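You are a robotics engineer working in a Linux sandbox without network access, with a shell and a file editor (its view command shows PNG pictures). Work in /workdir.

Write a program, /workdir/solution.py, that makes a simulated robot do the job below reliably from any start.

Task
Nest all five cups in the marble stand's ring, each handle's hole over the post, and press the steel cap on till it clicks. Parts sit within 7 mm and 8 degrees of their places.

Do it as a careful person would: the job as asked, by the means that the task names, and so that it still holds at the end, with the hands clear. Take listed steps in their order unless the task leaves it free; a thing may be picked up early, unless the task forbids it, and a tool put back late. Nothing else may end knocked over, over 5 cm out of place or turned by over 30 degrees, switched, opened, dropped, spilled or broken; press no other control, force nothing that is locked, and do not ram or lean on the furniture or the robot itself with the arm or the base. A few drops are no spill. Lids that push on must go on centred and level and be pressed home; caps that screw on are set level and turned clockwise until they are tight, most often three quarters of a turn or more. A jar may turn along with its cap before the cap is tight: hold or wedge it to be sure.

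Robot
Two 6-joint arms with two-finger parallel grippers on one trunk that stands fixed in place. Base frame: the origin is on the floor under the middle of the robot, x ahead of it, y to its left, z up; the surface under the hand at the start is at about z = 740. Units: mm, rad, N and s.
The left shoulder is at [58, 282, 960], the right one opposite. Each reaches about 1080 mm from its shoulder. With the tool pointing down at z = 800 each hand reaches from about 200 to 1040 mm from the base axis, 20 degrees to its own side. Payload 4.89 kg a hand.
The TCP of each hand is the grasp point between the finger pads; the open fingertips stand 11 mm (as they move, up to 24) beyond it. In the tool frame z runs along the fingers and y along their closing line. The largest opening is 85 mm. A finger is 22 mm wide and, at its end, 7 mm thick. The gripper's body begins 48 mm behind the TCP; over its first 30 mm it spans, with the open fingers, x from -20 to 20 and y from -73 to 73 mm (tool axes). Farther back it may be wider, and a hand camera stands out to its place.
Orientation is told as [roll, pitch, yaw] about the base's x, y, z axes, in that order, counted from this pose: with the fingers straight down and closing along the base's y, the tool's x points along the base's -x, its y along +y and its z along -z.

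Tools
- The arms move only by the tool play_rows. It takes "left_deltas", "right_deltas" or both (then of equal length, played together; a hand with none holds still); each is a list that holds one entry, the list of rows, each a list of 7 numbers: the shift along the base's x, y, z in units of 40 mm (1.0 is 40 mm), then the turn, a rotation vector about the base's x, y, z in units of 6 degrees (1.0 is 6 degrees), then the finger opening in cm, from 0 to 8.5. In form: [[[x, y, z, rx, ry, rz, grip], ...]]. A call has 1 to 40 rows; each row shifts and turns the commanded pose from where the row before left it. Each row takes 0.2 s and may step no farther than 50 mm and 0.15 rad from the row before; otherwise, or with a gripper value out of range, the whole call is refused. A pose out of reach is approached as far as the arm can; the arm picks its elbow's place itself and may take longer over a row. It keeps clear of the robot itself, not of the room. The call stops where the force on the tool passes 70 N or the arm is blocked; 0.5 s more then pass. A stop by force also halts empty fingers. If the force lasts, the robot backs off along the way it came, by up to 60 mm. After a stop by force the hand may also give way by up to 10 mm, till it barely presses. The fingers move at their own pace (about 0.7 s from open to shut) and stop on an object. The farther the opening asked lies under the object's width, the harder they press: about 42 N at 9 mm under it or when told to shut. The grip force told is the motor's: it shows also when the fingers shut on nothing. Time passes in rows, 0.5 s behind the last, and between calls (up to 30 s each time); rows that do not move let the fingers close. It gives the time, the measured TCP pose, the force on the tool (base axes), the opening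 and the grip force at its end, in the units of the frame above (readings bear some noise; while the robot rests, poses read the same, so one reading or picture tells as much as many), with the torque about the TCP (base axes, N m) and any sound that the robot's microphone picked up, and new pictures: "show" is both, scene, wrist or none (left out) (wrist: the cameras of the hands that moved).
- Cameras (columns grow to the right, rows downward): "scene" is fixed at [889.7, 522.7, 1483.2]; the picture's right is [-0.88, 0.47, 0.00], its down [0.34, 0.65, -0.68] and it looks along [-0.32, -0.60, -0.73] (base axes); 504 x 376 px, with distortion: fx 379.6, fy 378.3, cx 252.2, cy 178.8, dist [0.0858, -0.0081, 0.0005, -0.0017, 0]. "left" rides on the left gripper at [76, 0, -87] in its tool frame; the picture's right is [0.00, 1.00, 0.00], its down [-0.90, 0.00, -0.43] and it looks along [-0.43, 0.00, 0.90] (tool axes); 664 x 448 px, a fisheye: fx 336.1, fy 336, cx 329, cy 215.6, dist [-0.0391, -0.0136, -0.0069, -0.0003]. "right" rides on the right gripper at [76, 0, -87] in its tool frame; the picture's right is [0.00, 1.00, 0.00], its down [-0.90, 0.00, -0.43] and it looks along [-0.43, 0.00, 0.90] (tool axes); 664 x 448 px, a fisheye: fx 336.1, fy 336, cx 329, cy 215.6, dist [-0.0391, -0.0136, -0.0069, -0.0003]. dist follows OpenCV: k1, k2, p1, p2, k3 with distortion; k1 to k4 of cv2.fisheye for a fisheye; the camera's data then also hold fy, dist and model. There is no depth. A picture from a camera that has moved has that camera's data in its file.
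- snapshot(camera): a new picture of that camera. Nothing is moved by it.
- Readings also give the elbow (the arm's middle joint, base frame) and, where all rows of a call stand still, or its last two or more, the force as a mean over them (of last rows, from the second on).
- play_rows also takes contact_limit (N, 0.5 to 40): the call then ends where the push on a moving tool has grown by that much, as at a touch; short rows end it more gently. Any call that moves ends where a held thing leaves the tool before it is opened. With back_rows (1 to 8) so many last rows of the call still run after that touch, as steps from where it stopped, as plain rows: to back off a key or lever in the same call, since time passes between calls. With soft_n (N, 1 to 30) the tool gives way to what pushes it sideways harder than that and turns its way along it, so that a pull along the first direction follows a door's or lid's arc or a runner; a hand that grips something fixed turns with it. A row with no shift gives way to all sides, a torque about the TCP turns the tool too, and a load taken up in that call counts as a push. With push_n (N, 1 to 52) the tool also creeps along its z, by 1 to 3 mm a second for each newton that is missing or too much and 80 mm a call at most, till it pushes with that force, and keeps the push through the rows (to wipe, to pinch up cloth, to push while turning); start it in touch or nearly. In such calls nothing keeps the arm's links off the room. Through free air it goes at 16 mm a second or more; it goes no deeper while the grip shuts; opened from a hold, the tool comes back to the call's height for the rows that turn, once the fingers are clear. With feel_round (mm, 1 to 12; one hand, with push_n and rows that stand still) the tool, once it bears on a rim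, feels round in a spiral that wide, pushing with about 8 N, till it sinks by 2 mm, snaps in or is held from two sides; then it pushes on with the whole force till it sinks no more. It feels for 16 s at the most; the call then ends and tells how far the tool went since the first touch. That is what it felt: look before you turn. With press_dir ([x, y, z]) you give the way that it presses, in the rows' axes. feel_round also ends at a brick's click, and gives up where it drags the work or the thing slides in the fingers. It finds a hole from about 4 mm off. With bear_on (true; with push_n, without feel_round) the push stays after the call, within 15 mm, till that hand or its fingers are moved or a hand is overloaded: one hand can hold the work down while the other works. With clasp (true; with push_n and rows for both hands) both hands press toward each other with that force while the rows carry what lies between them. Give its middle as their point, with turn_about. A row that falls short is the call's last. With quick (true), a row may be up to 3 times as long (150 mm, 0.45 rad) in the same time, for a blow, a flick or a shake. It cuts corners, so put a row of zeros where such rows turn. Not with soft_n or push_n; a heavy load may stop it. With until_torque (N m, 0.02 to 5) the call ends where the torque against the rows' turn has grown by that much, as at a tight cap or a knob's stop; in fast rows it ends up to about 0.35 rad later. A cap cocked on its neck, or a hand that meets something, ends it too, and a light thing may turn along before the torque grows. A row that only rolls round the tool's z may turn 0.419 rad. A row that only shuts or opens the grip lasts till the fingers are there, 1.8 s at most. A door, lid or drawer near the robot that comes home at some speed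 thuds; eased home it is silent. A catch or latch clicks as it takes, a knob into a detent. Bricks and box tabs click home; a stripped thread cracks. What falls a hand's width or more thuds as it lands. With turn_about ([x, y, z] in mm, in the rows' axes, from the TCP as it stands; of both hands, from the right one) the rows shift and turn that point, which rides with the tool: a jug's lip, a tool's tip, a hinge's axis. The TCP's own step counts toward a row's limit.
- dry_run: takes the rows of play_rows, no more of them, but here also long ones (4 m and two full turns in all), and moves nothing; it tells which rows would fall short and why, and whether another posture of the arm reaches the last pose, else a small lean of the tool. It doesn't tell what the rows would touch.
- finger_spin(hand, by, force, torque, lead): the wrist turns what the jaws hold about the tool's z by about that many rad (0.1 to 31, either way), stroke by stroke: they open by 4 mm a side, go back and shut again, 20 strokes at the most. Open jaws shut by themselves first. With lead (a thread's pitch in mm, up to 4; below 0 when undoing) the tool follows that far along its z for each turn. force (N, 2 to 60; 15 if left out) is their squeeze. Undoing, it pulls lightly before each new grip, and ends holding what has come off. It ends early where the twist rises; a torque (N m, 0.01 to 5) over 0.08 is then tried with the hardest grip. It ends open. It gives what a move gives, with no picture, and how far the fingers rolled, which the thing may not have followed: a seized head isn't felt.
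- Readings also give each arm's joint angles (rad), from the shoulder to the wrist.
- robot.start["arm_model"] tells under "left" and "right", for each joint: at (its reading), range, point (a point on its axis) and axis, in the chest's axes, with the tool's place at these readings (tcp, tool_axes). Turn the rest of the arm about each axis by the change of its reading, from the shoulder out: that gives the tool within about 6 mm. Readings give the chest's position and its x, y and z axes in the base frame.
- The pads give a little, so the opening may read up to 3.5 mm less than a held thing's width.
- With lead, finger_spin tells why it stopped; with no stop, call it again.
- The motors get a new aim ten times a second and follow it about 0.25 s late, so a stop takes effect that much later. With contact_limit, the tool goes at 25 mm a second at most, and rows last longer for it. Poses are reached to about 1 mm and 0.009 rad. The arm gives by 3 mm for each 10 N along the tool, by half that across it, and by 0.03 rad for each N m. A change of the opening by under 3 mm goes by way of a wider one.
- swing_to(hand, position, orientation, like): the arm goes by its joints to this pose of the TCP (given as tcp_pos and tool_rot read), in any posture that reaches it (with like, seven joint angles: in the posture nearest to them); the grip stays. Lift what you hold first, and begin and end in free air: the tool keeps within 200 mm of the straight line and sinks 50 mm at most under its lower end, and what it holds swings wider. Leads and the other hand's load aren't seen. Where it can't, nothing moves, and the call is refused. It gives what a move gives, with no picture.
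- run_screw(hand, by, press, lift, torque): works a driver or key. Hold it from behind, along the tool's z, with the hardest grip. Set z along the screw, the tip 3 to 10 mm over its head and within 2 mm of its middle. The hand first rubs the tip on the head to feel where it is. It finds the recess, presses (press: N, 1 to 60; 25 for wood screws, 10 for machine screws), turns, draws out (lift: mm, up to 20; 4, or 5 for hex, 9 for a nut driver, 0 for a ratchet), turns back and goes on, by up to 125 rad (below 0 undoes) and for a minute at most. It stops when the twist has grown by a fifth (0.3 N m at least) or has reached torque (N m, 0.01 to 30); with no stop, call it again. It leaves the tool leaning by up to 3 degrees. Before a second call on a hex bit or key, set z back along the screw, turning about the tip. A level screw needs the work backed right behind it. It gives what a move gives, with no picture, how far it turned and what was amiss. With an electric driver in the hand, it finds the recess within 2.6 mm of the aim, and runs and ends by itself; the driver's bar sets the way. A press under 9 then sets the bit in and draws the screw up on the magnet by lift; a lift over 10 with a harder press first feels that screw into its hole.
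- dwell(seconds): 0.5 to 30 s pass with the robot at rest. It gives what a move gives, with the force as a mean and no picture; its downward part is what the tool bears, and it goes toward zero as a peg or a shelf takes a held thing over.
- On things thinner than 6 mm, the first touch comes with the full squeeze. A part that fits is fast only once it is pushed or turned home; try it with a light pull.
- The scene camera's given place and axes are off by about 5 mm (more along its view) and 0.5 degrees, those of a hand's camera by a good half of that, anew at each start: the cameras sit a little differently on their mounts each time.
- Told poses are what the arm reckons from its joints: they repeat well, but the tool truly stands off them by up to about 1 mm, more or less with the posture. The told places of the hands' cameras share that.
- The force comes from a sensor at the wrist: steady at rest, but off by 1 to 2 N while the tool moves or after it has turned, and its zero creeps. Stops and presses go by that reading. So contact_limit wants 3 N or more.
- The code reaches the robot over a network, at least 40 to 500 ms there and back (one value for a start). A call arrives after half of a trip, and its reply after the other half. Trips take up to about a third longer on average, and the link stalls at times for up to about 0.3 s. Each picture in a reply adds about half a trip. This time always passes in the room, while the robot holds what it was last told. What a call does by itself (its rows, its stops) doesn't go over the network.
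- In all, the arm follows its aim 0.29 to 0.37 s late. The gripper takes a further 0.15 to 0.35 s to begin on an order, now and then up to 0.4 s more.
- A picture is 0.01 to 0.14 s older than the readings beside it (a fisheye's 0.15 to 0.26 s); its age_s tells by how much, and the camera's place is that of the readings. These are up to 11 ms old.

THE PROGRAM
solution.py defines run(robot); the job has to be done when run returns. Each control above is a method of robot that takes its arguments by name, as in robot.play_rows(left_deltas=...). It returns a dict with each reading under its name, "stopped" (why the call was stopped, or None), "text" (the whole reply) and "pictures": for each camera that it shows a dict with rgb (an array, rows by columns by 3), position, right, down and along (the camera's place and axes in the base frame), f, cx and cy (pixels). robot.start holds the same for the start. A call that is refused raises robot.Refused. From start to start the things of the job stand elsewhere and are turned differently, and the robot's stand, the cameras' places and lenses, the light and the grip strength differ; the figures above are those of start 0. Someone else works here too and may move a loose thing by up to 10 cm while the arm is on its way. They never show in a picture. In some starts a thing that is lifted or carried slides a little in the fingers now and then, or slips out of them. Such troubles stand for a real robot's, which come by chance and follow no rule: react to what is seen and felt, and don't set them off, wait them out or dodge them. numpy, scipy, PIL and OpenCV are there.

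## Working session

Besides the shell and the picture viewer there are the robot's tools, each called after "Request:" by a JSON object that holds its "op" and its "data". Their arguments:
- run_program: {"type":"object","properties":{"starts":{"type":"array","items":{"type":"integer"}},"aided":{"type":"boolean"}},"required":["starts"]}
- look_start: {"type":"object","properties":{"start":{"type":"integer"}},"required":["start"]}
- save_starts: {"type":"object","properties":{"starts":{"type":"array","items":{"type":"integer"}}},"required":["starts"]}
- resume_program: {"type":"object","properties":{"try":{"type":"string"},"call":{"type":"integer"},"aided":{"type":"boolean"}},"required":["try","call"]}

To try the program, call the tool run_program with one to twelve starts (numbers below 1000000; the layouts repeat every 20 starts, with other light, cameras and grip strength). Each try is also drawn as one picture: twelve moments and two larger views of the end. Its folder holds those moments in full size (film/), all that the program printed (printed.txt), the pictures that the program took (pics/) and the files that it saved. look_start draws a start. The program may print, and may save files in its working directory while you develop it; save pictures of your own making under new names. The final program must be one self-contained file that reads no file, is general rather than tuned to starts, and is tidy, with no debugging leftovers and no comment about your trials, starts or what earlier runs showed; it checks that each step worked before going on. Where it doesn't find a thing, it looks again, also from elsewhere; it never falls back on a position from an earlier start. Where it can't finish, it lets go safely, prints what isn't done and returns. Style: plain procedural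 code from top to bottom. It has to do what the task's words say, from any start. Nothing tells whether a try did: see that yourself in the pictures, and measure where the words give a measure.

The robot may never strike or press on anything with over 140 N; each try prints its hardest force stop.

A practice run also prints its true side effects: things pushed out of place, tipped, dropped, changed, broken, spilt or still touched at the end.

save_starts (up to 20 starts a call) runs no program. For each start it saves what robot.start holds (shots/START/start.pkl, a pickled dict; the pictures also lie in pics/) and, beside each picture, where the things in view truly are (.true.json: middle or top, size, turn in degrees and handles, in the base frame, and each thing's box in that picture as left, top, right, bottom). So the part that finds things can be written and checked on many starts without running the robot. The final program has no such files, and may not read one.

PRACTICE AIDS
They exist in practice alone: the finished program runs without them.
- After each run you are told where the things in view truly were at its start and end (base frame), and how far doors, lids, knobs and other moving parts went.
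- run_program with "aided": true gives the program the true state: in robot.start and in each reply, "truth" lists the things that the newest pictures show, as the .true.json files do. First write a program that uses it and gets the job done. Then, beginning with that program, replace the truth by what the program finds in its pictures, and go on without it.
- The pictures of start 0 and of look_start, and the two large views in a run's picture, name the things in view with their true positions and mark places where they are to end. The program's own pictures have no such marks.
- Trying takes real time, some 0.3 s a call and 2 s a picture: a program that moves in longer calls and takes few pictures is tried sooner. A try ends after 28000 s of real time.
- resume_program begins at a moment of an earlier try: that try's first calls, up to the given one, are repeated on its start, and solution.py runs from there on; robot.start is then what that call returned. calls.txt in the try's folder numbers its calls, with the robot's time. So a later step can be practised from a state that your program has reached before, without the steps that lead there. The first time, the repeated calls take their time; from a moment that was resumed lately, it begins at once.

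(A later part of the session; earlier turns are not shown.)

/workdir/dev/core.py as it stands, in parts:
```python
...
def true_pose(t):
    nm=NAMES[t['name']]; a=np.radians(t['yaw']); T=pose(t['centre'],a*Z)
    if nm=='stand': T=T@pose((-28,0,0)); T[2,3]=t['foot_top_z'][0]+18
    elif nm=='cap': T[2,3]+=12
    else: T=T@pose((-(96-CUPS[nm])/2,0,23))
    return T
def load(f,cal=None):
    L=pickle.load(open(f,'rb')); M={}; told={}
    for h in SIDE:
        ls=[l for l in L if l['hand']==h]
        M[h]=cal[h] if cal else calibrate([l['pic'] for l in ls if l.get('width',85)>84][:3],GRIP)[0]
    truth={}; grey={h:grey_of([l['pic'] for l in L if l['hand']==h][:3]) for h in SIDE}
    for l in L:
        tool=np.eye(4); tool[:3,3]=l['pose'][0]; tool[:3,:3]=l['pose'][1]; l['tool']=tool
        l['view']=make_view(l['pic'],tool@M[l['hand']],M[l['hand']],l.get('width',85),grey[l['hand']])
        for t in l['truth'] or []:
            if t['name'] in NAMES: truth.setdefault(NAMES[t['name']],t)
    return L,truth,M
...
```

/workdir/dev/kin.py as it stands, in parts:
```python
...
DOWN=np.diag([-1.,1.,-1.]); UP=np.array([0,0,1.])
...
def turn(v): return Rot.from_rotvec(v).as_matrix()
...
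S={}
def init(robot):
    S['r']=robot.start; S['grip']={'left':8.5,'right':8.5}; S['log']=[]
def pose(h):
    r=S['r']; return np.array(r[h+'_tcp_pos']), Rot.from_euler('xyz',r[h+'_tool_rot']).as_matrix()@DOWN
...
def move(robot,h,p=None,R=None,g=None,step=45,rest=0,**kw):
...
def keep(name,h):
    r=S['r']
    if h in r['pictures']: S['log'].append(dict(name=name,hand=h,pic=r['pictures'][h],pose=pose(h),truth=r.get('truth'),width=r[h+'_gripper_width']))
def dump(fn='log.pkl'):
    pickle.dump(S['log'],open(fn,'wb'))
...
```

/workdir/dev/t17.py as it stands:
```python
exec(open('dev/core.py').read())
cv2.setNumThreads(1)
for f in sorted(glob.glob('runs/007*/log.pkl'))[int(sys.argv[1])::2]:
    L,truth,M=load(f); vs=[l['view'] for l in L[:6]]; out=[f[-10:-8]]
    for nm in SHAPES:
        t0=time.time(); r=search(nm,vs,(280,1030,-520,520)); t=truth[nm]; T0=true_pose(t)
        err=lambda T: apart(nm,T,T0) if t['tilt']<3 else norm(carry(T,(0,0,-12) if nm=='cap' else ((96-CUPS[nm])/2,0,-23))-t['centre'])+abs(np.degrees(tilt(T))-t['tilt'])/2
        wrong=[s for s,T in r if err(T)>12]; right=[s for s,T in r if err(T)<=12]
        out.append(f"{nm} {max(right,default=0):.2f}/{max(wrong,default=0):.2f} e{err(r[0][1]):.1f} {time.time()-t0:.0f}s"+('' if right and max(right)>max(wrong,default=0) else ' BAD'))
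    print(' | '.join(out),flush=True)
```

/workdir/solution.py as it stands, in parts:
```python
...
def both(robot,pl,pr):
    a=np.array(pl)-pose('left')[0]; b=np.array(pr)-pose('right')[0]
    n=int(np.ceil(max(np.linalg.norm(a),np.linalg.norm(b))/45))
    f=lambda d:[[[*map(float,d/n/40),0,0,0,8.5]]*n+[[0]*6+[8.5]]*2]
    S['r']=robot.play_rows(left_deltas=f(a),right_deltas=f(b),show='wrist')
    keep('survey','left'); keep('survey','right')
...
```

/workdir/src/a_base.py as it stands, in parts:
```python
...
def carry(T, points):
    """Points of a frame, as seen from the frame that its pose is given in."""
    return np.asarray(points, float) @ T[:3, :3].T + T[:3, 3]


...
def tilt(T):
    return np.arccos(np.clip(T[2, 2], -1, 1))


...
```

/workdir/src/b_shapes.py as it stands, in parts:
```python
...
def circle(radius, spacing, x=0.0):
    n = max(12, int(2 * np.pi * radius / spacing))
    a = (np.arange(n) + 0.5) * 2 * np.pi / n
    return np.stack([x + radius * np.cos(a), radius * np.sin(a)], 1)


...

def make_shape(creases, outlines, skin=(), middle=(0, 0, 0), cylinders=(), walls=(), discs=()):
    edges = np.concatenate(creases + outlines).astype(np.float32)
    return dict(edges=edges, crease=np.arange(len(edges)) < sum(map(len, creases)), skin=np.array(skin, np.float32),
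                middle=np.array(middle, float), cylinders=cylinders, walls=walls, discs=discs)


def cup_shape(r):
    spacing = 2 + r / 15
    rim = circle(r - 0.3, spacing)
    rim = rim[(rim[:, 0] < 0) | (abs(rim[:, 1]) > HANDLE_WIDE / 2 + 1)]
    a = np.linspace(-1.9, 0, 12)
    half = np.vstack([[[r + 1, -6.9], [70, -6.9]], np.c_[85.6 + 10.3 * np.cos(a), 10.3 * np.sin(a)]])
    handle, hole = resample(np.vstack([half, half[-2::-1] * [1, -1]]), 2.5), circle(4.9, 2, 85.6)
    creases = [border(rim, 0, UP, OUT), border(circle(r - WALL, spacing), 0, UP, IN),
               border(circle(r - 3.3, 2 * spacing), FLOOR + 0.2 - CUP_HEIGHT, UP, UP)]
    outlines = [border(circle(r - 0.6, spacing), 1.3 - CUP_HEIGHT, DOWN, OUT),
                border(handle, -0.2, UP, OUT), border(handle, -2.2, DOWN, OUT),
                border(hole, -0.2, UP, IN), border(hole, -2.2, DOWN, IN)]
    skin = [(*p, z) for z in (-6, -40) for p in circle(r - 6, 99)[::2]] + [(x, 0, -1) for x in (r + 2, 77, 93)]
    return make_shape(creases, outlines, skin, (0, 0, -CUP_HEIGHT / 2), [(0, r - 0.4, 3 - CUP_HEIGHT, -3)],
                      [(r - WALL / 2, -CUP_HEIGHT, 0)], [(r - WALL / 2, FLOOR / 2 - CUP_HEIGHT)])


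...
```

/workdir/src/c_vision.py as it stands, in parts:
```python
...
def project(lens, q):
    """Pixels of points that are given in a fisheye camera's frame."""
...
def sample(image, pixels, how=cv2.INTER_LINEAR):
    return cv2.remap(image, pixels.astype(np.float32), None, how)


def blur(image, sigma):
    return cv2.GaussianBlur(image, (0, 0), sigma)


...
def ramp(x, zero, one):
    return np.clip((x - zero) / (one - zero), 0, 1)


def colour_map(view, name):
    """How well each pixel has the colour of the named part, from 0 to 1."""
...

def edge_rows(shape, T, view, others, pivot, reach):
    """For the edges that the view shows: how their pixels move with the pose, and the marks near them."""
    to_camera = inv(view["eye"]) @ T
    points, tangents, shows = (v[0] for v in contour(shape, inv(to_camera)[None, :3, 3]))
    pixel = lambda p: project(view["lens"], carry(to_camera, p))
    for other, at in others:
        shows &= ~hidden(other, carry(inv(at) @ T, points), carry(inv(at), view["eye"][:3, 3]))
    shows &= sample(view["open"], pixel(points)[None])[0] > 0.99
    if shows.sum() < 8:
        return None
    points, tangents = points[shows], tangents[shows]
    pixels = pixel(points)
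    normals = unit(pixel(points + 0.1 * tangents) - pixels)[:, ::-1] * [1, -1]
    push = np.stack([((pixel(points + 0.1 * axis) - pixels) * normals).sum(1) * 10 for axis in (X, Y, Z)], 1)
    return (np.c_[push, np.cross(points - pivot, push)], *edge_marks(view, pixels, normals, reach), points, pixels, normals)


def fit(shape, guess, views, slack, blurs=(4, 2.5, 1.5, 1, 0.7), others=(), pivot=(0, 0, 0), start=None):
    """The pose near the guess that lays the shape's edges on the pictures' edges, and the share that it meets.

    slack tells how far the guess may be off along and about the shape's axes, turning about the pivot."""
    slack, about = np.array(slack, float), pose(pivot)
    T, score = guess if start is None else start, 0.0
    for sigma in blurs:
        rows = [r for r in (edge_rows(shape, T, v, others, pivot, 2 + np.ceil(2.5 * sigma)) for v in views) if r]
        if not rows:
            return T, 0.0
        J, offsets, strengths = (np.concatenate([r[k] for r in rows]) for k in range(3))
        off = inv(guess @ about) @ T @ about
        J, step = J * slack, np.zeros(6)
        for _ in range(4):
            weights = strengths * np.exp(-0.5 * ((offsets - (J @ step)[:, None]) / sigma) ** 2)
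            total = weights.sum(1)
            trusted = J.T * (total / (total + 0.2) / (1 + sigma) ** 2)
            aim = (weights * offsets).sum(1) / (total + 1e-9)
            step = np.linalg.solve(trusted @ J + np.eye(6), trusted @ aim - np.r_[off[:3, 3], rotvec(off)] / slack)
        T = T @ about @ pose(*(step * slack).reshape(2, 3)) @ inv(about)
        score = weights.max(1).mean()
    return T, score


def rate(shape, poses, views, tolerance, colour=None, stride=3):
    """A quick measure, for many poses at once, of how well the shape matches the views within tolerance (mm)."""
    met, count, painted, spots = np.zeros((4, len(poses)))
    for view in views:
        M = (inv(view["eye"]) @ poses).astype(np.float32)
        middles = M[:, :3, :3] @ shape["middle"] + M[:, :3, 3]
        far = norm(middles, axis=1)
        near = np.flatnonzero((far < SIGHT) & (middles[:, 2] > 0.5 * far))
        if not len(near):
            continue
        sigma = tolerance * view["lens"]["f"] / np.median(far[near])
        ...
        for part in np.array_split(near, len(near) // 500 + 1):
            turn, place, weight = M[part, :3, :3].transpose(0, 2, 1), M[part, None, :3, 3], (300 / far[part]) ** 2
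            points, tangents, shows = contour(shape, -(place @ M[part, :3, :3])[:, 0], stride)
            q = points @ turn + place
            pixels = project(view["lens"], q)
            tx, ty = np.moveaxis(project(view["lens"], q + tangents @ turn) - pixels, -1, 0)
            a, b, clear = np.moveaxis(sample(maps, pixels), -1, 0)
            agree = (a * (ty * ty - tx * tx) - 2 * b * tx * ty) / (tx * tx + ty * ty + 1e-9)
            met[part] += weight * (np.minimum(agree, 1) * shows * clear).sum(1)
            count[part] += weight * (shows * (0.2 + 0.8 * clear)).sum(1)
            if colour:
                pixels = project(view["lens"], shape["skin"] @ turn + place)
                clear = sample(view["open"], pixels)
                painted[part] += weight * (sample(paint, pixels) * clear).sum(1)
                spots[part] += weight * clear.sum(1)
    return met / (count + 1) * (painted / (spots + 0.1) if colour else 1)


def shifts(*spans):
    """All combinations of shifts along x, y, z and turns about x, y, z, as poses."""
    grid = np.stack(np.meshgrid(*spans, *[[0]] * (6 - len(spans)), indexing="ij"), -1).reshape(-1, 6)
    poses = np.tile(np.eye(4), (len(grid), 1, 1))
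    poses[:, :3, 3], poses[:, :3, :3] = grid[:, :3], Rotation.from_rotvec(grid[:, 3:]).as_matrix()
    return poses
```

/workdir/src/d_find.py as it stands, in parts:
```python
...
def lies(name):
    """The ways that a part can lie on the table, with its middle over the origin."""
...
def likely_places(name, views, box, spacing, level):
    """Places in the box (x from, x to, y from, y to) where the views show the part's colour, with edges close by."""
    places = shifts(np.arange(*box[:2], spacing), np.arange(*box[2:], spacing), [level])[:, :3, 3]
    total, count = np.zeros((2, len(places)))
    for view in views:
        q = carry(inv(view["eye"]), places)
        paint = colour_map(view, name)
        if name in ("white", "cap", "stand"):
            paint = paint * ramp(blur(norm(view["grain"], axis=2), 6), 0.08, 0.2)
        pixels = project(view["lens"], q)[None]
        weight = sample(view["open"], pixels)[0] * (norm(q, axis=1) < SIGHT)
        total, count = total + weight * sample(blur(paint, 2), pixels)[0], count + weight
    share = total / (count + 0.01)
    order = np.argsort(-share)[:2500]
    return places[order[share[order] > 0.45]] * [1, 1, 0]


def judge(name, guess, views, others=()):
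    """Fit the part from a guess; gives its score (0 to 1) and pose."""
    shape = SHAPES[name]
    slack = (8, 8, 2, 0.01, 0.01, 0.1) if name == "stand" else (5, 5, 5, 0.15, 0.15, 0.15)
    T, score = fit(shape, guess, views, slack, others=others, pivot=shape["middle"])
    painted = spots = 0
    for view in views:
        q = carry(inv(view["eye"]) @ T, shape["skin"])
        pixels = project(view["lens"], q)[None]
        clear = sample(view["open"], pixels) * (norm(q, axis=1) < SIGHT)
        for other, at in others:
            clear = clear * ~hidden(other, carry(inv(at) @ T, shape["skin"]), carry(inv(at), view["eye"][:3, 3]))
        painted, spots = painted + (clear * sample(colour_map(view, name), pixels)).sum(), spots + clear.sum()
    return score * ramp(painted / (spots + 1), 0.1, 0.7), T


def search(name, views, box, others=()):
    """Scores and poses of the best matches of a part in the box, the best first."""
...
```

```bash
cd /workdir; python - <<'E'
s=open('src/d_find.py').read()
a=s.index("    places = shifts(np.arange(*box"); b=s.index("def judge")
s=s[:a]+'''    places = np.dstack(np.meshgrid(np.arange(*box[:2], spacing), np.arange(*box[2:], spacing), [level]))
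    total = count = 0
    for view in views:
        q = carry(inv(view["eye"]), places)
        paint = colour_map(view, name)
        if name in ("white", "cap", "stand"):
            paint = paint * ramp(blur(norm(view["grain"], axis=2), 6), 0.08, 0.2)
        pixels = project(view["lens"], q)
        weight = sample(view["open"], pixels) * (norm(q, axis=2) < SIGHT)
        total, count = total + weight * sample(blur(paint, 2), pixels), count + weight
    share = (total / (count + 0.01)).ravel()
    order = np.argsort(-share)[:2500]
    return places.reshape(-1, 3)[order[share[order] > 0.45]] * [1, 1, 0]


'''+s[b:]
open('src/d_find.py','w').write(s)
E
export OMP_NUM_THREADS=1 OPENBLAS_NUM_THREADS=1; python dev/t17.py 0 > dev/o0.txt 2>&1 & python dev/t17.py 1; wait; cat dev/o0.txt
```

```text
42 | stand 0.58/0.27 e0.8 4s | cap 0.53/0.39 e1.3 2s | black 0.65/0.66 e57.2 2s BAD | blue 0.65/0.63 e0.7 2s | purple 0.65/0.51 e2.1 2s | pink 0.64/0.42 e1.4 2s | white 0.61/0.41 e4.6 11s
46 | stand 0.59/0.38 e1.4 4s | cap 0.53/0.47 e2.9 2s | black 0.65/0.56 e3.5 3s | blue 0.67/0.50 e1.5 2s | purple 0.65/0.46 e2.9 3s | pink 0.62/0.44 e1.8 3s | white 0.83/0.61 e3.4 9s
48 | stand 0.57/0.28 e2.7 3s | cap 0.66/0.45 e1.5 3s | black 0.66/0.55 e3.1 3s | blue 0.67/0.55 e3.3 2s | purple 0.65/0.59 e4.1 2s | pink 0.60/0.43 e2.5 2s | white 0.67/0.49 e3.4 11s
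52 | stand 0.53/0.34 e0.9 5s | cap 0.49/0.44 e1.3 3s | black 0.60/0.53 e1.6 3s | blue 0.72/0.57 e1.8 2s | purple 0.67/0.52 e4.3 2s | pink 0.74/0.52 e1.7 2s | white 0.68/0.52 e1.4 14s
56 | stand 0.51/0.36 e1.5 3s | cap 0.49/0.47 e3.5 2s | black 0.68/0.54 e2.0 4s | blue 0.57/0.45 e2.3 2s | purple 0.52/0.41 e1.7 2s | pink 0.66/0.47 e2.7 2s | white 0.68/0.45 e1.2 7s
58 | stand 0.61/0.41 e0.6 5s | cap 0.00/0.46 e341.6 3s BAD | black 0.67/0.63 e0.6 2s | blue 0.67/0.61 e4.2 1s | purple 0.65/0.49 e2.1 2s | pink 0.66/0.45 e1.5 2s | white 0.74/0.56 e1.7 11s
40 | stand 0.57/0.38 e1.4 5s | cap 0.43/0.28 e4.2 3s | black 0.60/0.48 e1.7 3s | blue 0.67/0.50 e3.4 3s | purple 0.62/0.47 e4.0 2s | pink 0.68/0.47 e3.2 2s | white 0.72/0.58 e3.1 10s
43 | stand 0.54/0.38 e1.7 5s | cap 0.62/0.54 e3.4 3s | black 0.65/0.49 e4.4 2s | blue 0.59/0.47 e1.6 3s | purple 0.66/0.46 e2.6 2s | pink 0.57/0.40 e1.4 3s | white 0.78/0.50 e2.0 11s
47 | stand 0.51/0.36 e0.9 3s | cap 0.59/0.55 e4.3 2s | black 0.64/0.68 e88.8 2s BAD | blue 0.67/0.51 e2.1 2s | purple 0.61/0.49 e4.6 2s | pink 0.60/0.39 e3.0 2s | white 0.70/0.42 e1.7 8s
51 | stand 0.53/0.40 e1.1 4s | cap 0.59/0.49 e3.1 2s | black 0.65/0.49 e1.8 2s | blue 0.74/0.56 e3.0 2s | purple 0.68/0.54 e2.6 2s | pink 0.59/0.44 e1.8 2s | white 0.63/0.52 e1.8 12s
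53 | stand 0.61/0.42 e1.2 5s | cap 0.45/0.32 e4.1 3s | black 0.64/0.62 e2.4 2s | blue 0.65/0.51 e1.1 2s | purple 0.63/0.58 e2.8 2s | pink 0.60/0.43 e1.1 3s | white 0.72/0.48 e1.4 10s
57 | stand 0.55/0.36 e1.5 4s | cap 0.25/0.36 e41.2 3s BAD | black 0.53/0.47 e2.7 2s | blue 0.54/0.43 e3.8 3s | purple 0.64/0.44 e3.5 2s | pink 0.68/0.44 e1.9 2s | white 0.75/0.50 e2.5 9s
```

```bash
cd /workdir; python - <<'E'
s=open('src/d_find.py').read()
s=s.replace('''    order = np.argsort(-share)[:2500]
    return places.reshape(-1, 3)[order[share[order] > 0.45]] * [1, 1, 0]''','''    return places.reshape(-1, 3)[share > 0.4] * [1, 1, 0]''')
open('src/d_find.py','w').write(s)
s=open('src/b_shapes.py').read()
s=s.replace("cylinders=(), walls=(), discs=()):","cylinders=(), walls=(), discs=(), split=None):").replace("walls=walls, discs=discs)","walls=walls, discs=discs, split=split)")
s=s.replace("[(r - WALL / 2, FLOOR / 2 - CUP_HEIGHT)])","[(r - WALL / 2, FLOOR / 2 - CUP_HEIGHT)], r + 2)")
open('src/b_shapes.py','w').write(s)
s=open('src/c_vision.py').read()
s=s.replace("def edge_rows(","""def groups(shape, points):
    \"\"\"Body and handle count as two groups of edges, and a match has to meet both.\"\"\"
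    handle = points[..., 0] > (shape["split"] or -np.inf)
    return np.stack([handle, ~handle if shape["split"] else handle])


def edge_rows(""")
s=s.replace("J, offsets, strengths = (np.concatenate([r[k] for r in rows]) for k in range(3))","J, offsets, strengths, points = (np.concatenate([r[k] for r in rows]) for k in range(4))")
s=s.replace("        score = weights.max(1).mean()\n","        member = groups(shape, points)\n        score = np.sqrt(np.prod(member @ weights.max(1) / (member.sum(1) + 3)))\n")
s=s.replace("met, count, painted, spots = np.zeros((4, len(poses)))","(met, count), (painted, spots) = np.zeros((2, 2, len(poses))), np.zeros((2, len(poses)))")
s=s.replace('''            met[part] += weight * (np.minimum(agree, 1) * shows * clear).sum(1)
            count[part] += weight * (shows * (0.2 + 0.8 * clear)).sum(1)''','''            member = groups(shape, points) & shows
            met[:, part] += weight * (member * (np.minimum(agree, 1) * clear)).sum(2)
            count[:, part] += weight * (member * (0.2 + 0.8 * clear)).sum(2)''')
s=s.replace("    return met / (count + 1) * (painted","    return np.sqrt(np.maximum(met / (count + 1), 0.01).prod(0)) * (painted")
open('src/c_vision.py','w').write(s)
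s=open('dev/t17.py').read()
s=s.replace("        wrong=","        if nm=='cap': print('   ',t['centre'],[(round(float(s),2),T[:3,3].round().astype(int).tolist(),int(np.degrees(tilt(T)))) for s,T in r[:5]])\n        wrong=")
open('dev/t17.py','w').write(s)
E
export OMP_NUM_THREADS=1 OPENBLAS_NUM_THREADS=1; python dev/t17.py 0 > dev/o0.txt 2>&1 & python dev/t17.py 1; wait; cat dev/o0.txt
```

```text
    [619.0, 94.0, 752.0] [(0.53, [618, 93, 764], 2), (0.37, [798, -485, 756], 73), (0.33, [805, -512, 755], 67), (0.33, [770, -517, 756], 77), (0.31, [751, -515, 755], 66)]
42 | stand 0.58/0.27 e0.8 6s | cap 0.53/0.37 e1.3 4s | black 0.68/0.44 e1.0 3s | blue 0.68/0.42 e0.7 2s | purple 0.66/0.47 e2.5 2s | pink 0.65/0.30 e1.3 2s | white 0.60/0.40 e4.6 11s
    [439.0, -302.0, 752.0] [(0.51, [436, -301, 765], 4), (0.46, [370, 319, 741], 168), (0.43, [416, 267, 768], 4), (0.42, [440, -303, 742], 167), (0.35, [410, 271, 756], 73)]
46 | stand 0.59/0.38 e1.4 4s | cap 0.51/0.46 e2.9 5s | black 0.66/0.34 e3.4 3s | blue 0.70/0.43 e1.5 3s | purple 0.66/0.33 e2.9 3s | pink 0.61/0.35 e1.8 3s | white 0.80/0.50 e3.4 11s
    [825.0, -184.0, 757.0] [(0.64, [824, -184, 769], 1), (0.44, [830, -181, 741], 164), (0.43, [822, -184, 759], 60), (0.43, [837, -182, 757], 78), (0.39, [823, -185, 758], 63)]
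48 | stand 0.57/0.28 e2.7 4s | cap 0.64/0.44 e1.5 6s | black 0.67/0.44 e3.1 4s | blue 0.69/0.40 e3.3 2s | purple 0.67/0.50 e4.1 3s | pink 0.60/0.30 e2.4 4s | white 0.67/0.46 e3.4 13s
    [555.0, -128.0, 757.0] [(0.48, [555, -128, 768], 1), (0.43, [558, -126, 744], 169), (0.38, [550, -129, 760], 51), (0.31, [651, -515, 755], 56), (0.3, [474, -493, 751], 73)]
52 | stand 0.53/0.34 e0.9 5s | cap 0.48/0.43 e1.3 6s | black 0.57/0.38 e1.6 4s | blue 0.74/0.41 e1.9 2s | purple 0.68/0.44 e4.2 2s | pink 0.74/0.38 e1.7 2s | white 0.69/0.51 e1.4 18s
    [568.0, -345.0, 752.0] [(0.47, [568, -343, 761], 6), (0.45, [569, -346, 741], 169), (0.42, [566, -343, 760], 10), (0.33, [803, -64, 763], 10), (0.32, [808, -166, 740], 165)]
56 | stand 0.51/0.36 e1.5 3s | cap 0.47/0.45 e3.5 4s | black 0.70/0.39 e2.0 4s | blue 0.60/0.39 e2.5 3s | purple 0.51/0.29 e1.7 3s | pink 0.66/0.32 e2.7 3s | white 0.69/0.50 e1.2 9s
    [556.0, -64.0, 752.0] [(0.44, [480, 265, 769], 17), (0.36, [751, -515, 756], 64), (0.36, [799, -485, 756], 73), (0.35, [799, -514, 755], 75), (0.31, [770, -517, 758], 77)]
58 | stand 0.61/0.41 e0.6 6s | cap 0.00/0.44 e341.6 5s BAD | black 0.71/0.56 e0.6 2s | blue 0.68/0.37 e4.2 2s | purple 0.65/0.32 e2.1 3s | pink 0.66/0.33 e1.5 2s | white 0.75/0.51 e1.6 12s
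    [694.0, -43.0, 752.0] [(0.42, [694, -45, 760], 6), (0.28, [640, -39, 762], 14), (0.28, [692, -47, 761], 86), (0.28, [542, -208, 741], 169), (0.27, [540, -361, 739], 172)]
40 | stand 0.57/0.38 e1.4 6s | cap 0.42/0.28 e4.2 5s | black 0.61/0.31 e1.7 3s | blue 0.68/0.33 e3.4 3s | purple 0.63/0.34 e4.0 2s | pink 0.68/0.44 e3.0 3s | white 0.73/0.53 e3.0 10s
    [542.0, -198.0, 757.0] [(0.6, [539, -197, 767], 4), (0.53, [541, -197, 748], 174), (0.36, [536, -192, 756], 71), (0.35, [536, -196, 753], 61), (0.35, [537, -202, 753], 64)]
43 | stand 0.53/0.37 e1.7 5s | cap 0.60/0.53 e3.4 5s | black 0.68/0.49 e4.4 2s | blue 0.59/0.36 e1.6 3s | purple 0.69/0.38 e2.8 2s | pink 0.57/0.32 e1.5 3s | white 0.77/0.39 e2.0 14s
    [431.0, -262.0, 752.0] [(0.56, [429, -262, 766], 5), (0.52, [432, -263, 742], 168), (0.47, [782, 504, 751], 96), (0.36, [914, 88, 742], 164), (0.36, [786, 513, 742], 171)]
47 | stand 0.51/0.36 e0.9 4s | cap 0.56/0.52 e4.3 5s | black 0.67/0.50 e0.9 3s | blue 0.69/0.33 e2.1 3s | purple 0.62/0.45 e4.6 2s | pink 0.60/0.28 e2.8 3s | white 0.70/0.35 e1.7 9s
    [623.0, 206.0, 752.0] [(0.57, [621, 205, 762], 0), (0.48, [623, 205, 747], 166), (0.35, [592, -508, 751], 84), (0.32, [708, -485, 740], 155), (0.3, [500, -507, 751], 85)]
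51 | stand 0.53/0.40 e1.1 4s | cap 0.57/0.48 e3.1 5s | black 0.67/0.34 e1.8 2s | blue 0.71/0.47 e3.0 2s | purple 0.68/0.38 e2.5 2s | pink 0.59/0.31 e1.8 2s | white 0.63/0.49 e1.8 14s
    [475.0, 66.0, 752.0] [(0.44, [475, 68, 765], 12), (0.31, [551, -508, 750], 86), (0.3, [582, -518, 741], 172), (0.29, [553, -518, 738], 172), (0.29, [582, -505, 755], 83)]
53 | stand 0.61/0.42 e1.2 5s | cap 0.44/0.31 e4.1 5s | black 0.65/0.43 e2.4 2s | blue 0.68/0.32 e1.1 2s | purple 0.63/0.49 e2.9 2s | pink 0.61/0.33 e1.0 3s | white 0.71/0.48 e1.4 14s
    [463.0, -348.0, 751.0] [(0.35, [458, -352, 743], 153), (0.31, [464, -342, 746], 165), (0.3, [461, -343, 761], 18), (0.29, [462, -344, 762], 17), (0.28, [477, -172, 746], 164)]
57 | stand 0.55/0.36 e1.5 5s | cap 0.00/0.35 e41.2 5s BAD | black 0.55/0.40 e2.7 3s | blue 0.54/0.30 e3.8 3s | purple 0.65/0.40 e3.5 2s | pink 0.68/0.32 e1.9 3s | white 0.74/0.46 e2.5 10s
```

```bash
cd /workdir; cat > dev/t18.py <<'E'
exec(open('dev/core.py').read())
ims=[]
for s in (58,57):
    L,truth,M=load(f'runs/007_start{s}/log.pkl'); vs=[l['view'] for l in L[:6]]; nm='cap'; T0=true_pose(truth[nm]); sh=SHAPES[nm]
    pl=likely_places(nm,vs,(280,1030,-520,520),4.4,760); print(len(pl),norm(pl[:,:2]-T0[:2,3],axis=1).min())
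    print([rate(sh,T0[None],vs,t,nm,2) for t in (2,1.4,.8)],[rate(sh,T0[None],vs,t,None,2) for t in (2,1.4,.8)],judge(nm,T0,vs)[0])
    poses=np.tile(lies(nm)[0],(len(pl),1,1)); poses[:,:3,3]+=pl; sc=rate(sh,poses,vs,2,nm,2); print(np.sort(sc)[::-1][[0,10,100,1000]])
    l=[l for l in L if l['name']=='steel'][0]; c=truth[nm]['centre']
    r=search(nm,[l['view']],(c[0]-60,c[0]+60,c[1]-60,c[1]+60)); print([(round(float(s),2),T[:3,3].round().astype(int).tolist(),int(np.degrees(tilt(T)))) for s,T in r[:5]])
    ims.append(np.vstack([L[3]['pic']['rgb'][:,:,::-1],L[5]['pic']['rgb'][:,:,::-1],l['pic']['rgb'][:,:,::-1]]))
cv2.imwrite('pics/a.png',np.hstack(ims))
E
python dev/t18.py
```

```text
5540 1.9999999999972489
[array([0.48]), array([0.42]), array([0.36])] [array([0.49]), array([0.43]), array([0.36])] 0.42085626993187625
[0.51 0.37 0.21 0.06]
[(0.47, [563, -64, 742], 158), (0.42, [558, -63, 758], 16), (0.42, [551, -64, 770], 6), (0.36, [566, -62, 751], 89), (0.33, [556, -64, 750], 85)]
5303 1.8439088914578377
[array([0.37]), array([0.32]), array([0.28])] [array([0.42]), array([0.37]), array([0.32])] 0.29910416031074877
[0.43 0.29 0.19 0.05]
[(0.5, [458, -350, 742], 164), (0.49, [451, -350, 753], 77), (0.31, [473, -343, 753], 87), (0.25, [491, -360, 741], 171), (0.25, [460, -346, 757], 88)]
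```

View /workdir/pics/a.png

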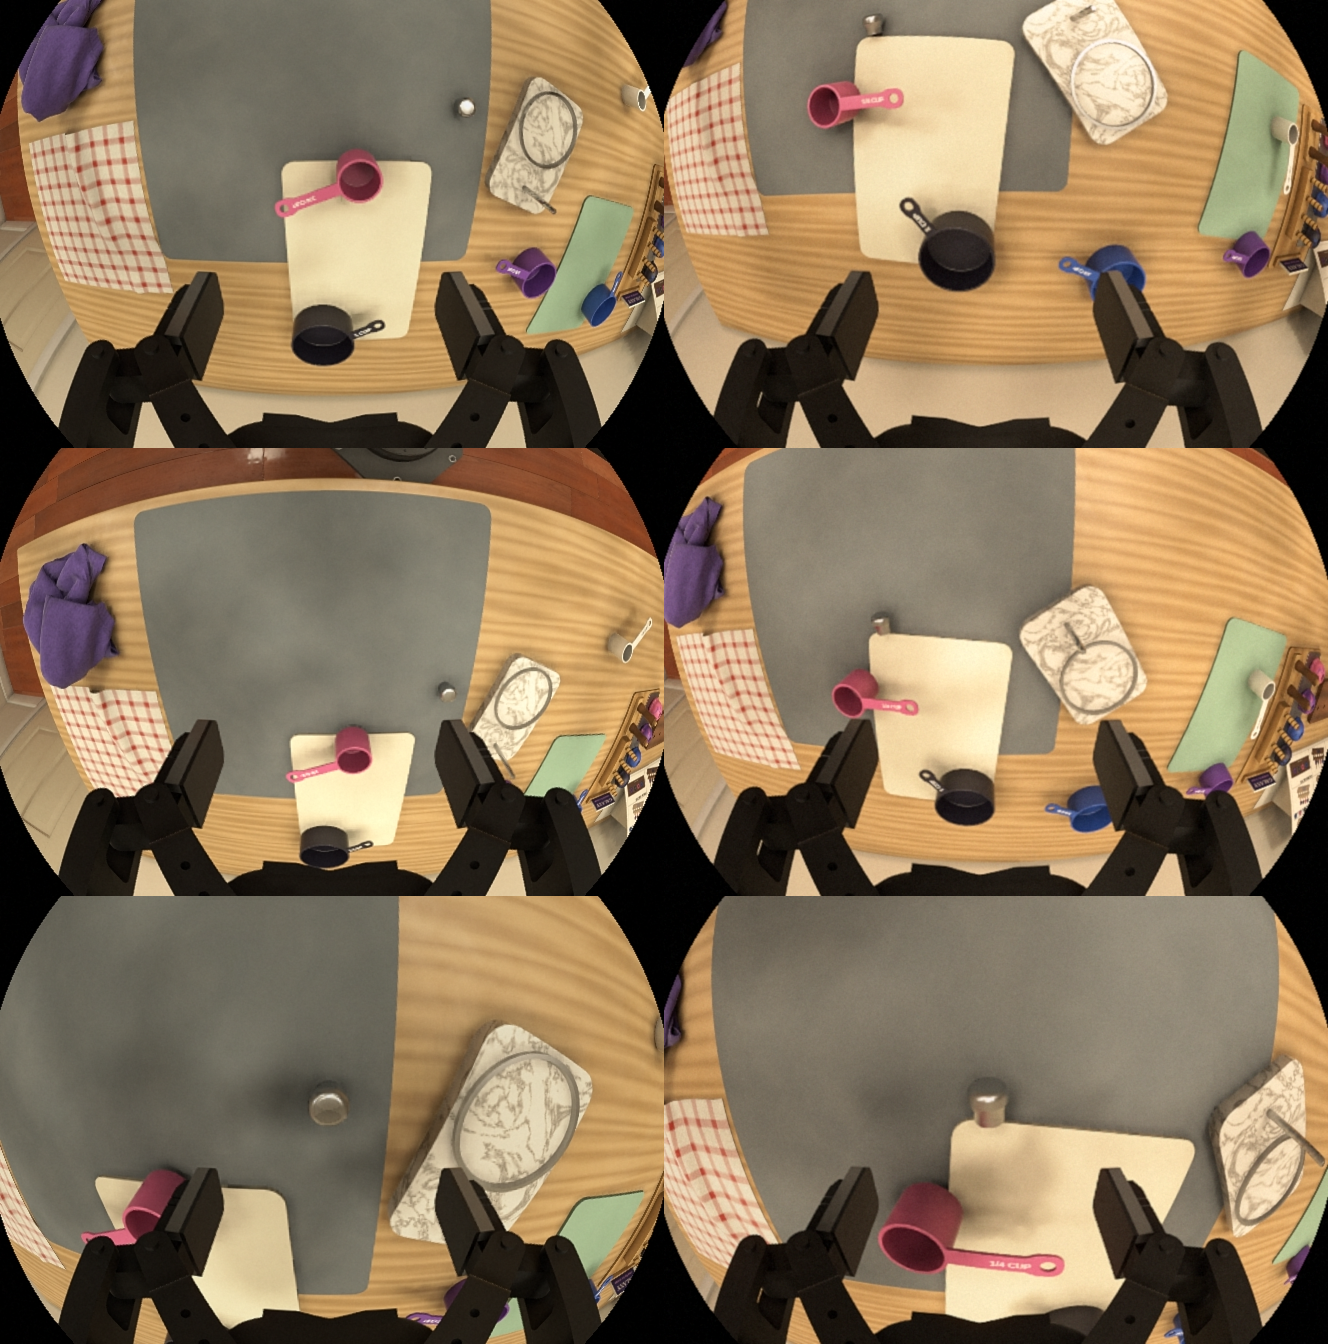

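```bash
cd /workdir; cat > dev/t19.py <<'E'
exec(open('dev/core.py').read())
ims=[]
for s in (58,42,48):
    L,truth,M=load(f'runs/007_start{s}/log.pkl'); v=L[3]['view']; g=norm(v['grain'],axis=2)
    ims.append(np.hstack([g,blur(g,18)*2]))
cv2.imwrite('pics/a.png',(np.clip(np.vstack(ims),0,1)*255).astype('uint8')[::1])
E
python dev/t19.py
```

```text
(no output)
```

View /workdir/pics/a.png

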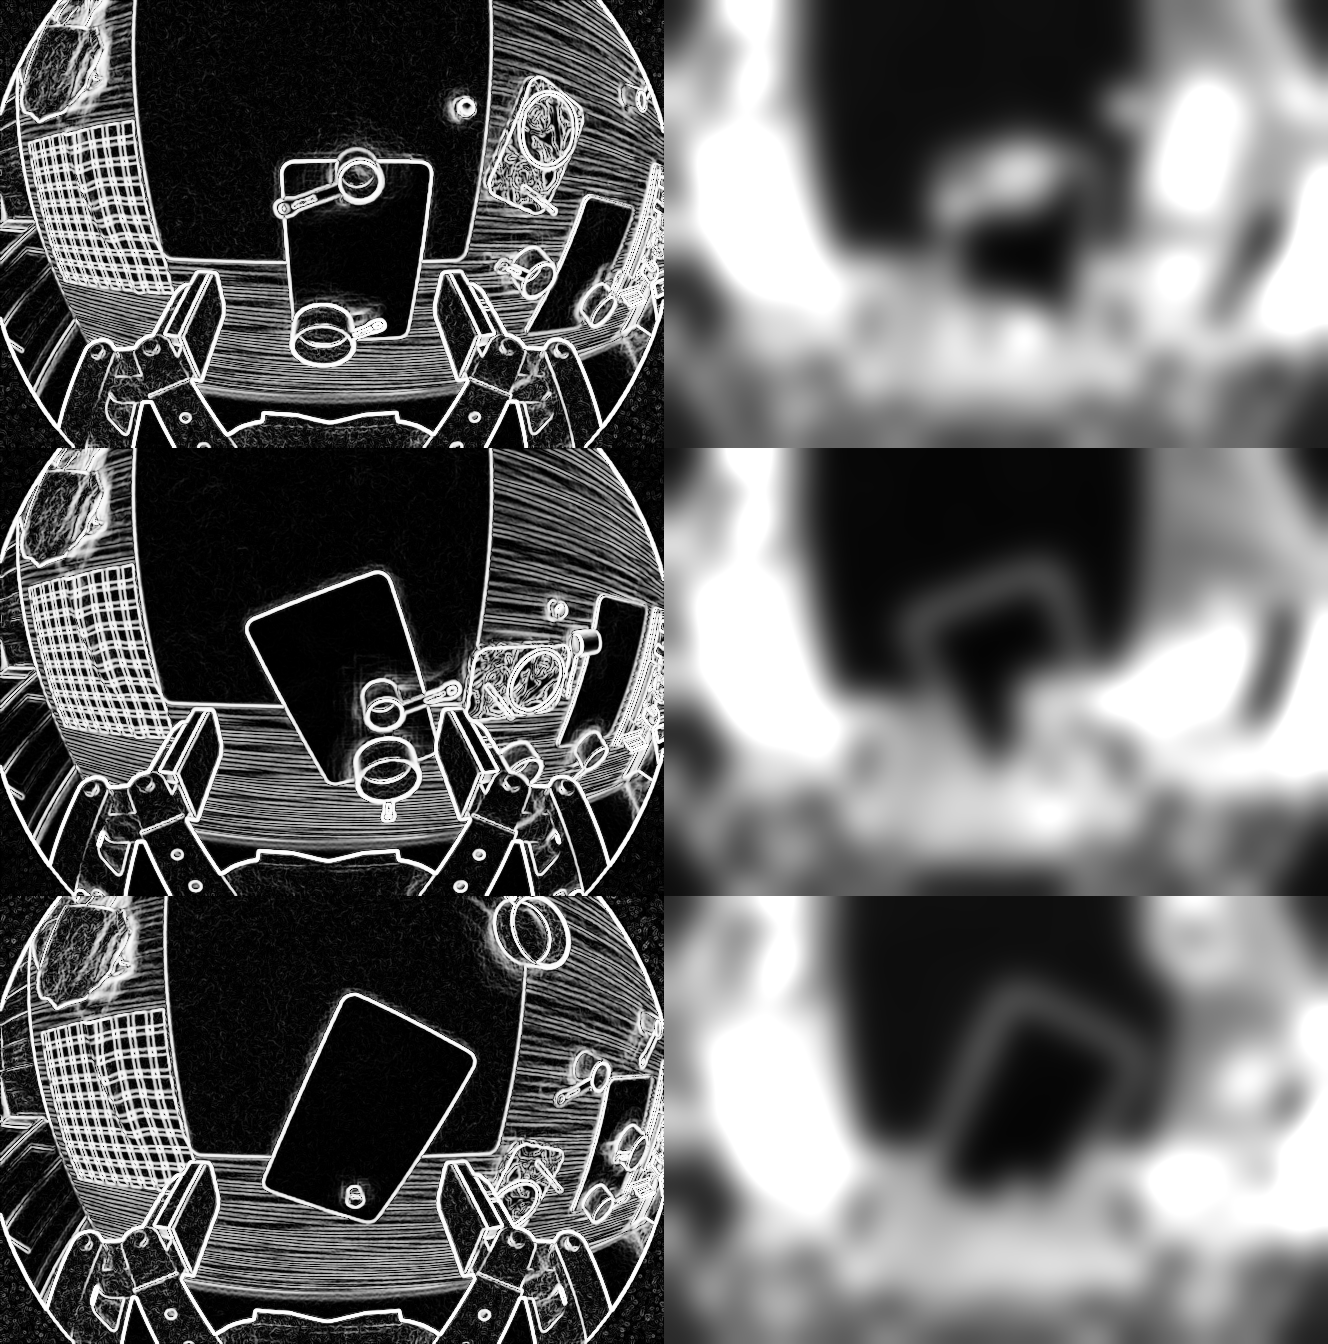

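```bash
cd /workdir; cp solution.py dev/collect_old.py; cat dev/kin.py > solution.py; cat >> solution.py <<'E'
def run(robot):
    init(robot)
    move(robot,'left',[600,200,950],DOWN)
    for d in ([1,0,0],[-1,0,0],[1,0,0],[-1,0,0],[0,1,0],[0,-1,0],[0,0,1],[0,0,-1],[0,0,0],[.01,0,0],[.01,0,0],[.01,0,0],[-.01,0,0],[-.01,0,0],[-.01,0,0],[0,.01,0],[0,.01,0],[0,-.01,0],[0,-.01,0],[0,0,0]):
        S['r']=robot.play_rows(left_deltas=[[d+[0,0,0,8.5]]]); print(d,S['r']['left_tcp_pos'],S['r']['left_tool_rot'],S['r']['time'])
    S['r']=robot.play_rows(left_deltas=[[[0]*6+[8.5]]*3]); print(S['r']['left_tcp_pos'])
    R=turn([1.0,0,0])@turn(UP*np.pi/2)@DOWN
    move(robot,'left',[600,150,900],DOWN,g=3.6)
    move(robot,'right',[600,-120,960],R)
    for yaw in (0,np.pi/2,-np.pi/2):
        move(robot,'left',[600,150,900],turn(UP*yaw)@DOWN,rest=2)
        S['r']=robot.play_rows(right_deltas=[[[0]*6+[8.5]]],show='wrist'); keep('side','right'); S['log'][-1]['other']=pose('left')
    print(S['r']['text'])
    dump()
E
```

```text
(no output)
```

Request:
{"op": "run_program", "data": {"starts": [4], "aided": true}}

```text
start 4: the program ran to its end; ended at 42 s after 30 calls; force stops 0; side effects: none; picture: runs/008_start4/film.png
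truly, at the start (base frame, mm): marble cup stand middle [717.0, -2.0, 788.0], turned -74.0 degrees; black nesting cup middle [824.0, -222.0, 768.0], turned 19.0 degrees; blue nesting cup middle [883.0, 81.0, 763.0], turned 1.0 degrees; purple nesting cup middle [534.0, 280.0, 768.0], turned 76.0 degrees; pink nesting cup middle [529.0, 3.0, 763.0], turned 164.0 degrees; white nesting cup middle [604.0, 252.0, 768.0], turned -99.0 degrees; steel end cap middle [667.0, -276.0, 757.0], turned 163.0 degrees; green drying mat middle [637.0, 223.0, 742.0], turned -98.0 degrees; stand pillar middle [618.0, 402.0, 789.0], turned -90.0 degrees; wafer roll middle [666.0, 402.0, 783.0], turned -90.0 degrees; stand pillar middle [566.0, 402.0, 789.0], turned -90.0 degrees; wafer roll middle [702.0, 402.0, 783.0], turned -90.0 degrees; wafer roll middle [738.0, 402.0, 783.0], turned -90.0 degrees; wafer roll middle [774.0, 402.0, 783.0], turned -90.0 degrees; cream drying mat middle [725.0, -231.0, 742.0], turned -89.0 degrees; topping board middle [701.0, 450.0, 755.0], turned -90.0 degrees
truly, at the end (base frame, mm): marble cup stand middle [717.0, -2.0, 788.0], turned -74.0 degrees; black nesting cup middle [824.0, -222.0, 768.0], turned 19.0 degrees; blue nesting cup middle [883.0, 81.0, 763.0], turned 1.0 degrees; purple nesting cup middle [534.0, 280.0, 768.0], turned 76.0 degrees; pink nesting cup middle [529.0, 3.0, 763.0], turned 164.0 degrees; white nesting cup middle [604.0, 252.0, 768.0], turned -99.0 degrees; steel end cap middle [667.0, -276.0, 757.0], turned 163.0 degrees; green drying mat middle [637.0, 223.0, 742.0], turned -98.0 degrees; cream drying mat middle [725.0, -231.0, 742.0], turned -89.0 degrees; stand pillar middle [618.0, 402.0, 789.0], turned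 -90.0 degrees; stand pillar middle [566.0, 402.0, 789.0], turned -90.0 degrees; wafer roll middle [666.0, 402.0, 783.0], turned -90.0 degrees; wafer roll middle [702.0, 402.0, 783.0], turned -90.0 degrees; wafer roll middle [738.0, 402.0, 783.0], turned -90.0 degrees; wafer roll middle [774.0, 402.0, 783.0], turned -90.0 degrees; topping board middle [701.0, 450.0, 755.0], turned -90.0 degrees
[1, 0, 0] [639.8, 199.8, 950.8] [0.0, 0.002, 0.0] 2.1
[-1, 0, 0] [599.5, 199.8, 950.2] [0.0, -0.004, 0.0] 3.1
[1, 0, 0] [639.8, 200.0, 950.6] [0.0, 0.002, 0.0] 4.1
[-1, 0, 0] [599.5, 200.0, 950.0] [0.0, -0.004, 0.0] 5.0
[0, 1, 0] [599.6, 240.6, 950.4] [-0.003, -0.002, 0.0] 6.0
[0, -1, 0] [599.4, 199.8, 950.2] [0.001, 0.0, 0.0] 7.0
[0, 0, 1] [599.7, 200.2, 990.3] [0.0, -0.002, 0.0] 7.9
[0, 0, -1] [599.8, 200.2, 950.1] [0.0, 0.0, 0.0] 8.9
[0, 0, 0] [599.9, 200.3, 950.2] [0.0, 0.0, 0.0] 9.9
[0.01, 0, 0] [599.9, 200.3, 950.2] [0.0, 0.0, 0.0] 10.9
[0.01, 0, 0] [600.7, 200.0, 950.2] [0.0, 0.0, 0.0] 11.8
[0.01, 0, 0] [600.7, 200.0, 950.3] [0.0, 0.0, 0.0] 12.8
[-0.01, 0, 0] [600.7, 200.0, 950.2] [0.0, 0.0, 0.0] 13.8
[-0.01, 0, 0] [599.7, 200.2, 950.3] [0.0, 0.0, 0.0] 14.7
[-0.01, 0, 0] [599.7, 200.2, 950.2] [0.0, 0.0, 0.0] 15.7
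[0, 0.01, 0] [599.6, 200.2, 950.2] [0.0, 0.0, 0.0] 16.7
[0, 0.01, 0] [599.6, 200.2, 950.2] [0.0, 0.0, 0.0] 17.7
[0, -0.01, 0] [599.6, 200.2, 950.2] [0.0, 0.0, 0.0] 18.6
[0, -0.01, 0] [599.6, 200.2, 950.2] [0.0, 0.0, 0.0] 19.6
[0, 0, 0] [599.6, 200.2, 950.2] [0.0, 0.0, 0.0] 20.6
[599.6, 200.2, 950.2]
time: 42.1
left_tcp_pos: [599.8, 150.0, 899.7]
left_tool_rot: [-0.004, 0.002, -1.571]
left_ft_force: [0.6, -6.2, 4.5]
left_mean force: [0.42, -6.08, 4.28]
left_ft_torque: [0.81, -0.02, 0.01]
left_gripper_width: 36.4
left_gripper_force: 0.1
left_joint angles: [0.241, 0.384, 0.0, 1.758, 2.14, 1.573, -1.33]
left_elbow: [213.0, 374.9, 1354.1]
right_tcp_pos: [601.3, -120.5, 960.6]
right_tool_rot: [-0.002, -1.0, 1.569]
right_ft_force: [2.2, 3.3, 1.7]
right_mean force: [2.29, 3.22, 1.68]
right_ft_torque: [-0.53, 0.22, 0.3]
right_gripper_width: 85.0
right_gripper_force: 0.2
right_joint angles: [-0.072, 0.333, 0.0, 1.962, 2.19, 0.574, -1.696]
right_elbow: [199.0, -423.0, 1362.1]
right joints allow a turn about the tool's z of: [4.712, -1.222]
chest position: [0.0, -0.1, 960.0]
chest axes: [[1.0, 0.0, 0.0], [0.0, 1.0, 0.0], [0.0, 0.0, 1.0]]
```

```bash
cd /workdir; cat > dev/t20.py <<'E'
exec(open('dev/core.py').read())
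L0,truth,M=load('runs/004_start4/log.pkl')
L,_,_=load('runs/008_start4/log.pkl',M); ims=[]
for l in L:
    T=np.eye(4); T[:3,3],T[:3,:3]=l['other']; v=l['view']
    e=carry(inv(T),v['eye'][:3,3]); ax=0 if abs(e[1])>abs(e[0]) else 1
    a,z=np.meshgrid(np.arange(-130,130,.6),np.arange(-300,40,.6)); P=np.zeros(a.shape+(3,)); P[...,ax]=a; P[...,2]=z
    im=sample((255*(l['pic']['rgb'][:,:,::-1]/255.)**.6).astype('uint8'),project(v['lens'],carry(inv(v['eye'])@T,P)),cv2.INTER_CUBIC)
    for x in range(-120,130,20):
        for zz in range(-300,40,20): cv2.circle(im,(int((x+130)/.6),int((zz+300)/.6)),2 if x==0 or zz==0 else 1,(0,0,255),-1)
    ims.append(im); print(ax,e)
cv2.imwrite('pics/a.png',np.vstack([np.hstack(ims),cv2.resize(np.hstack([l['pic']['rgb'][:,:,::-1] for l in L[1:]]),(ims[0].shape[1]*3,440))]))
E
python dev/t20.py
```

```text
Traceback (most recent call last):
  File "/workdir/dev/t20.py", line 3, in <module>
    L,_,_=load('runs/008_start4/log.pkl',M); ims=[]
          ~~~~^^^^^^^^^^^^^^^^^^^^^^^^^^^^^
  File "<string>", line 30, in load
  File "<string>", line 59, in grey_of
ValueError: need at least one array to concatenate
```

View /workdir/pics/a.png

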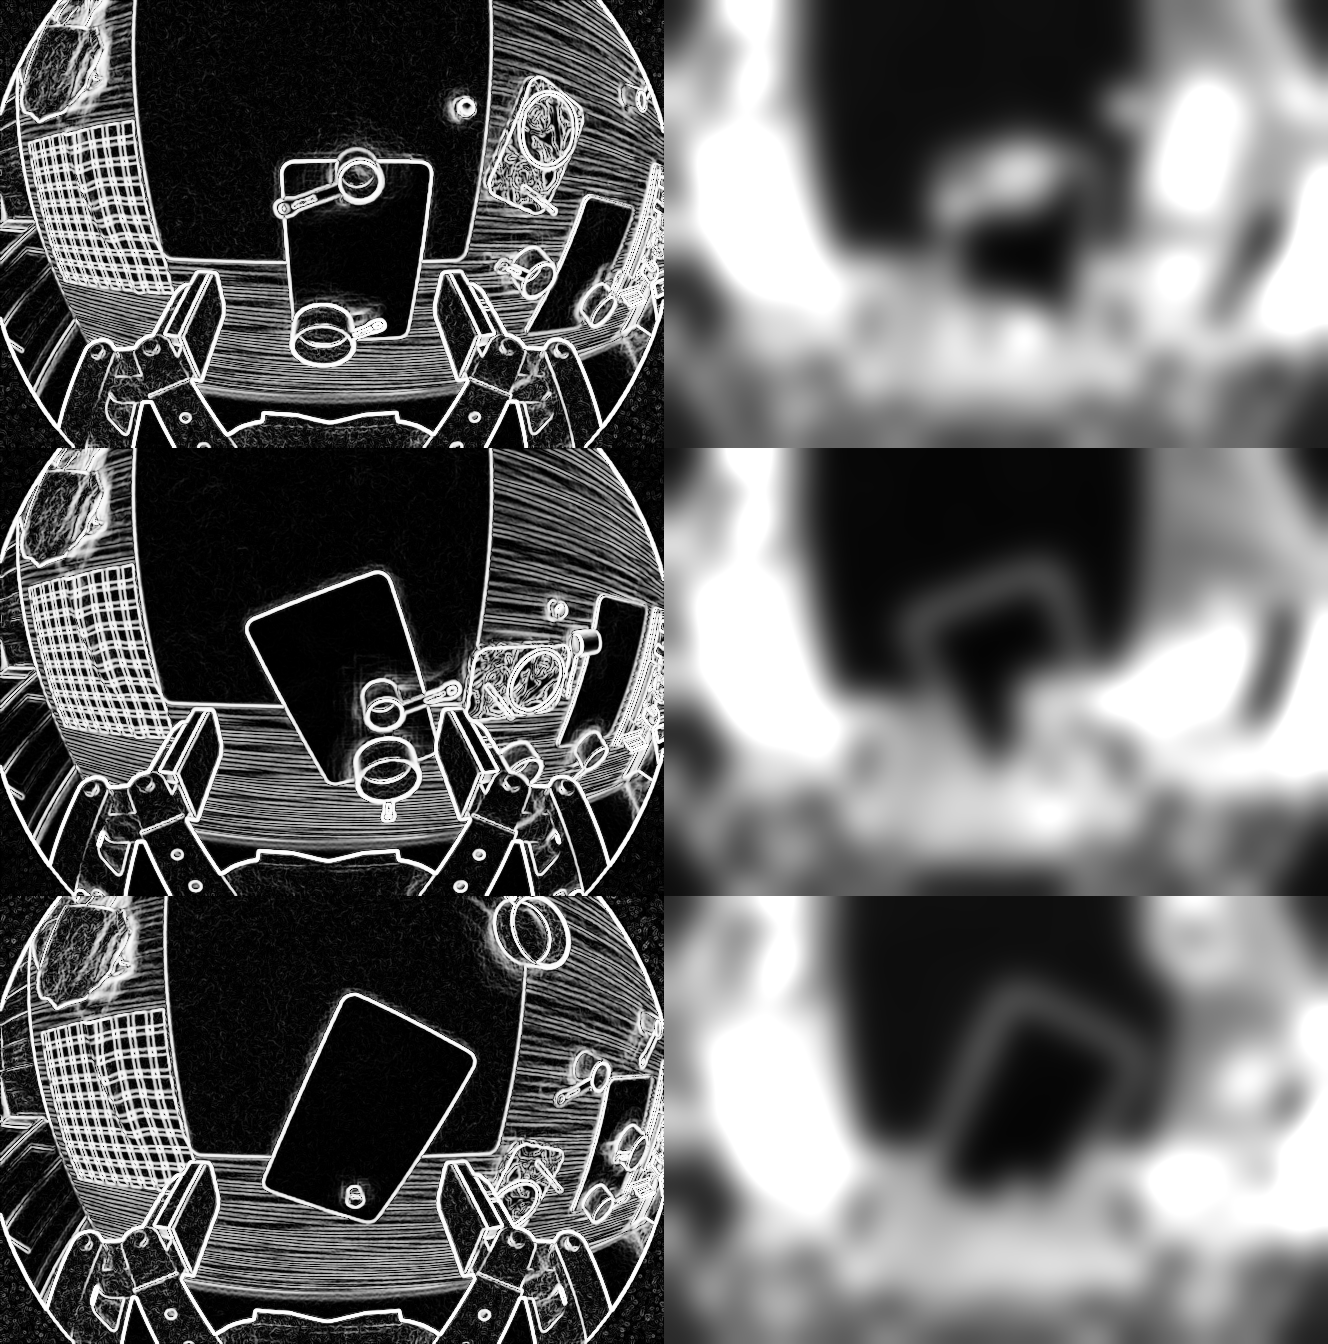

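```bash
cd /workdir; sed -i "s/grey_of(\[l\['pic'\] for l in L if l\['hand'\]==h\]\[:3\])/grey_of([l['pic'] for l in L if l['hand']==h][:3] or [L[0]['pic']])/" dev/core.py; python dev/t20.py && cp pics/a.png pics/grip.png
```

```text
0 [  -0.63 -383.56  -41.77]
1 [383.48  -1.95 -42.43]
1 [-383.48    0.23  -42.94]
```

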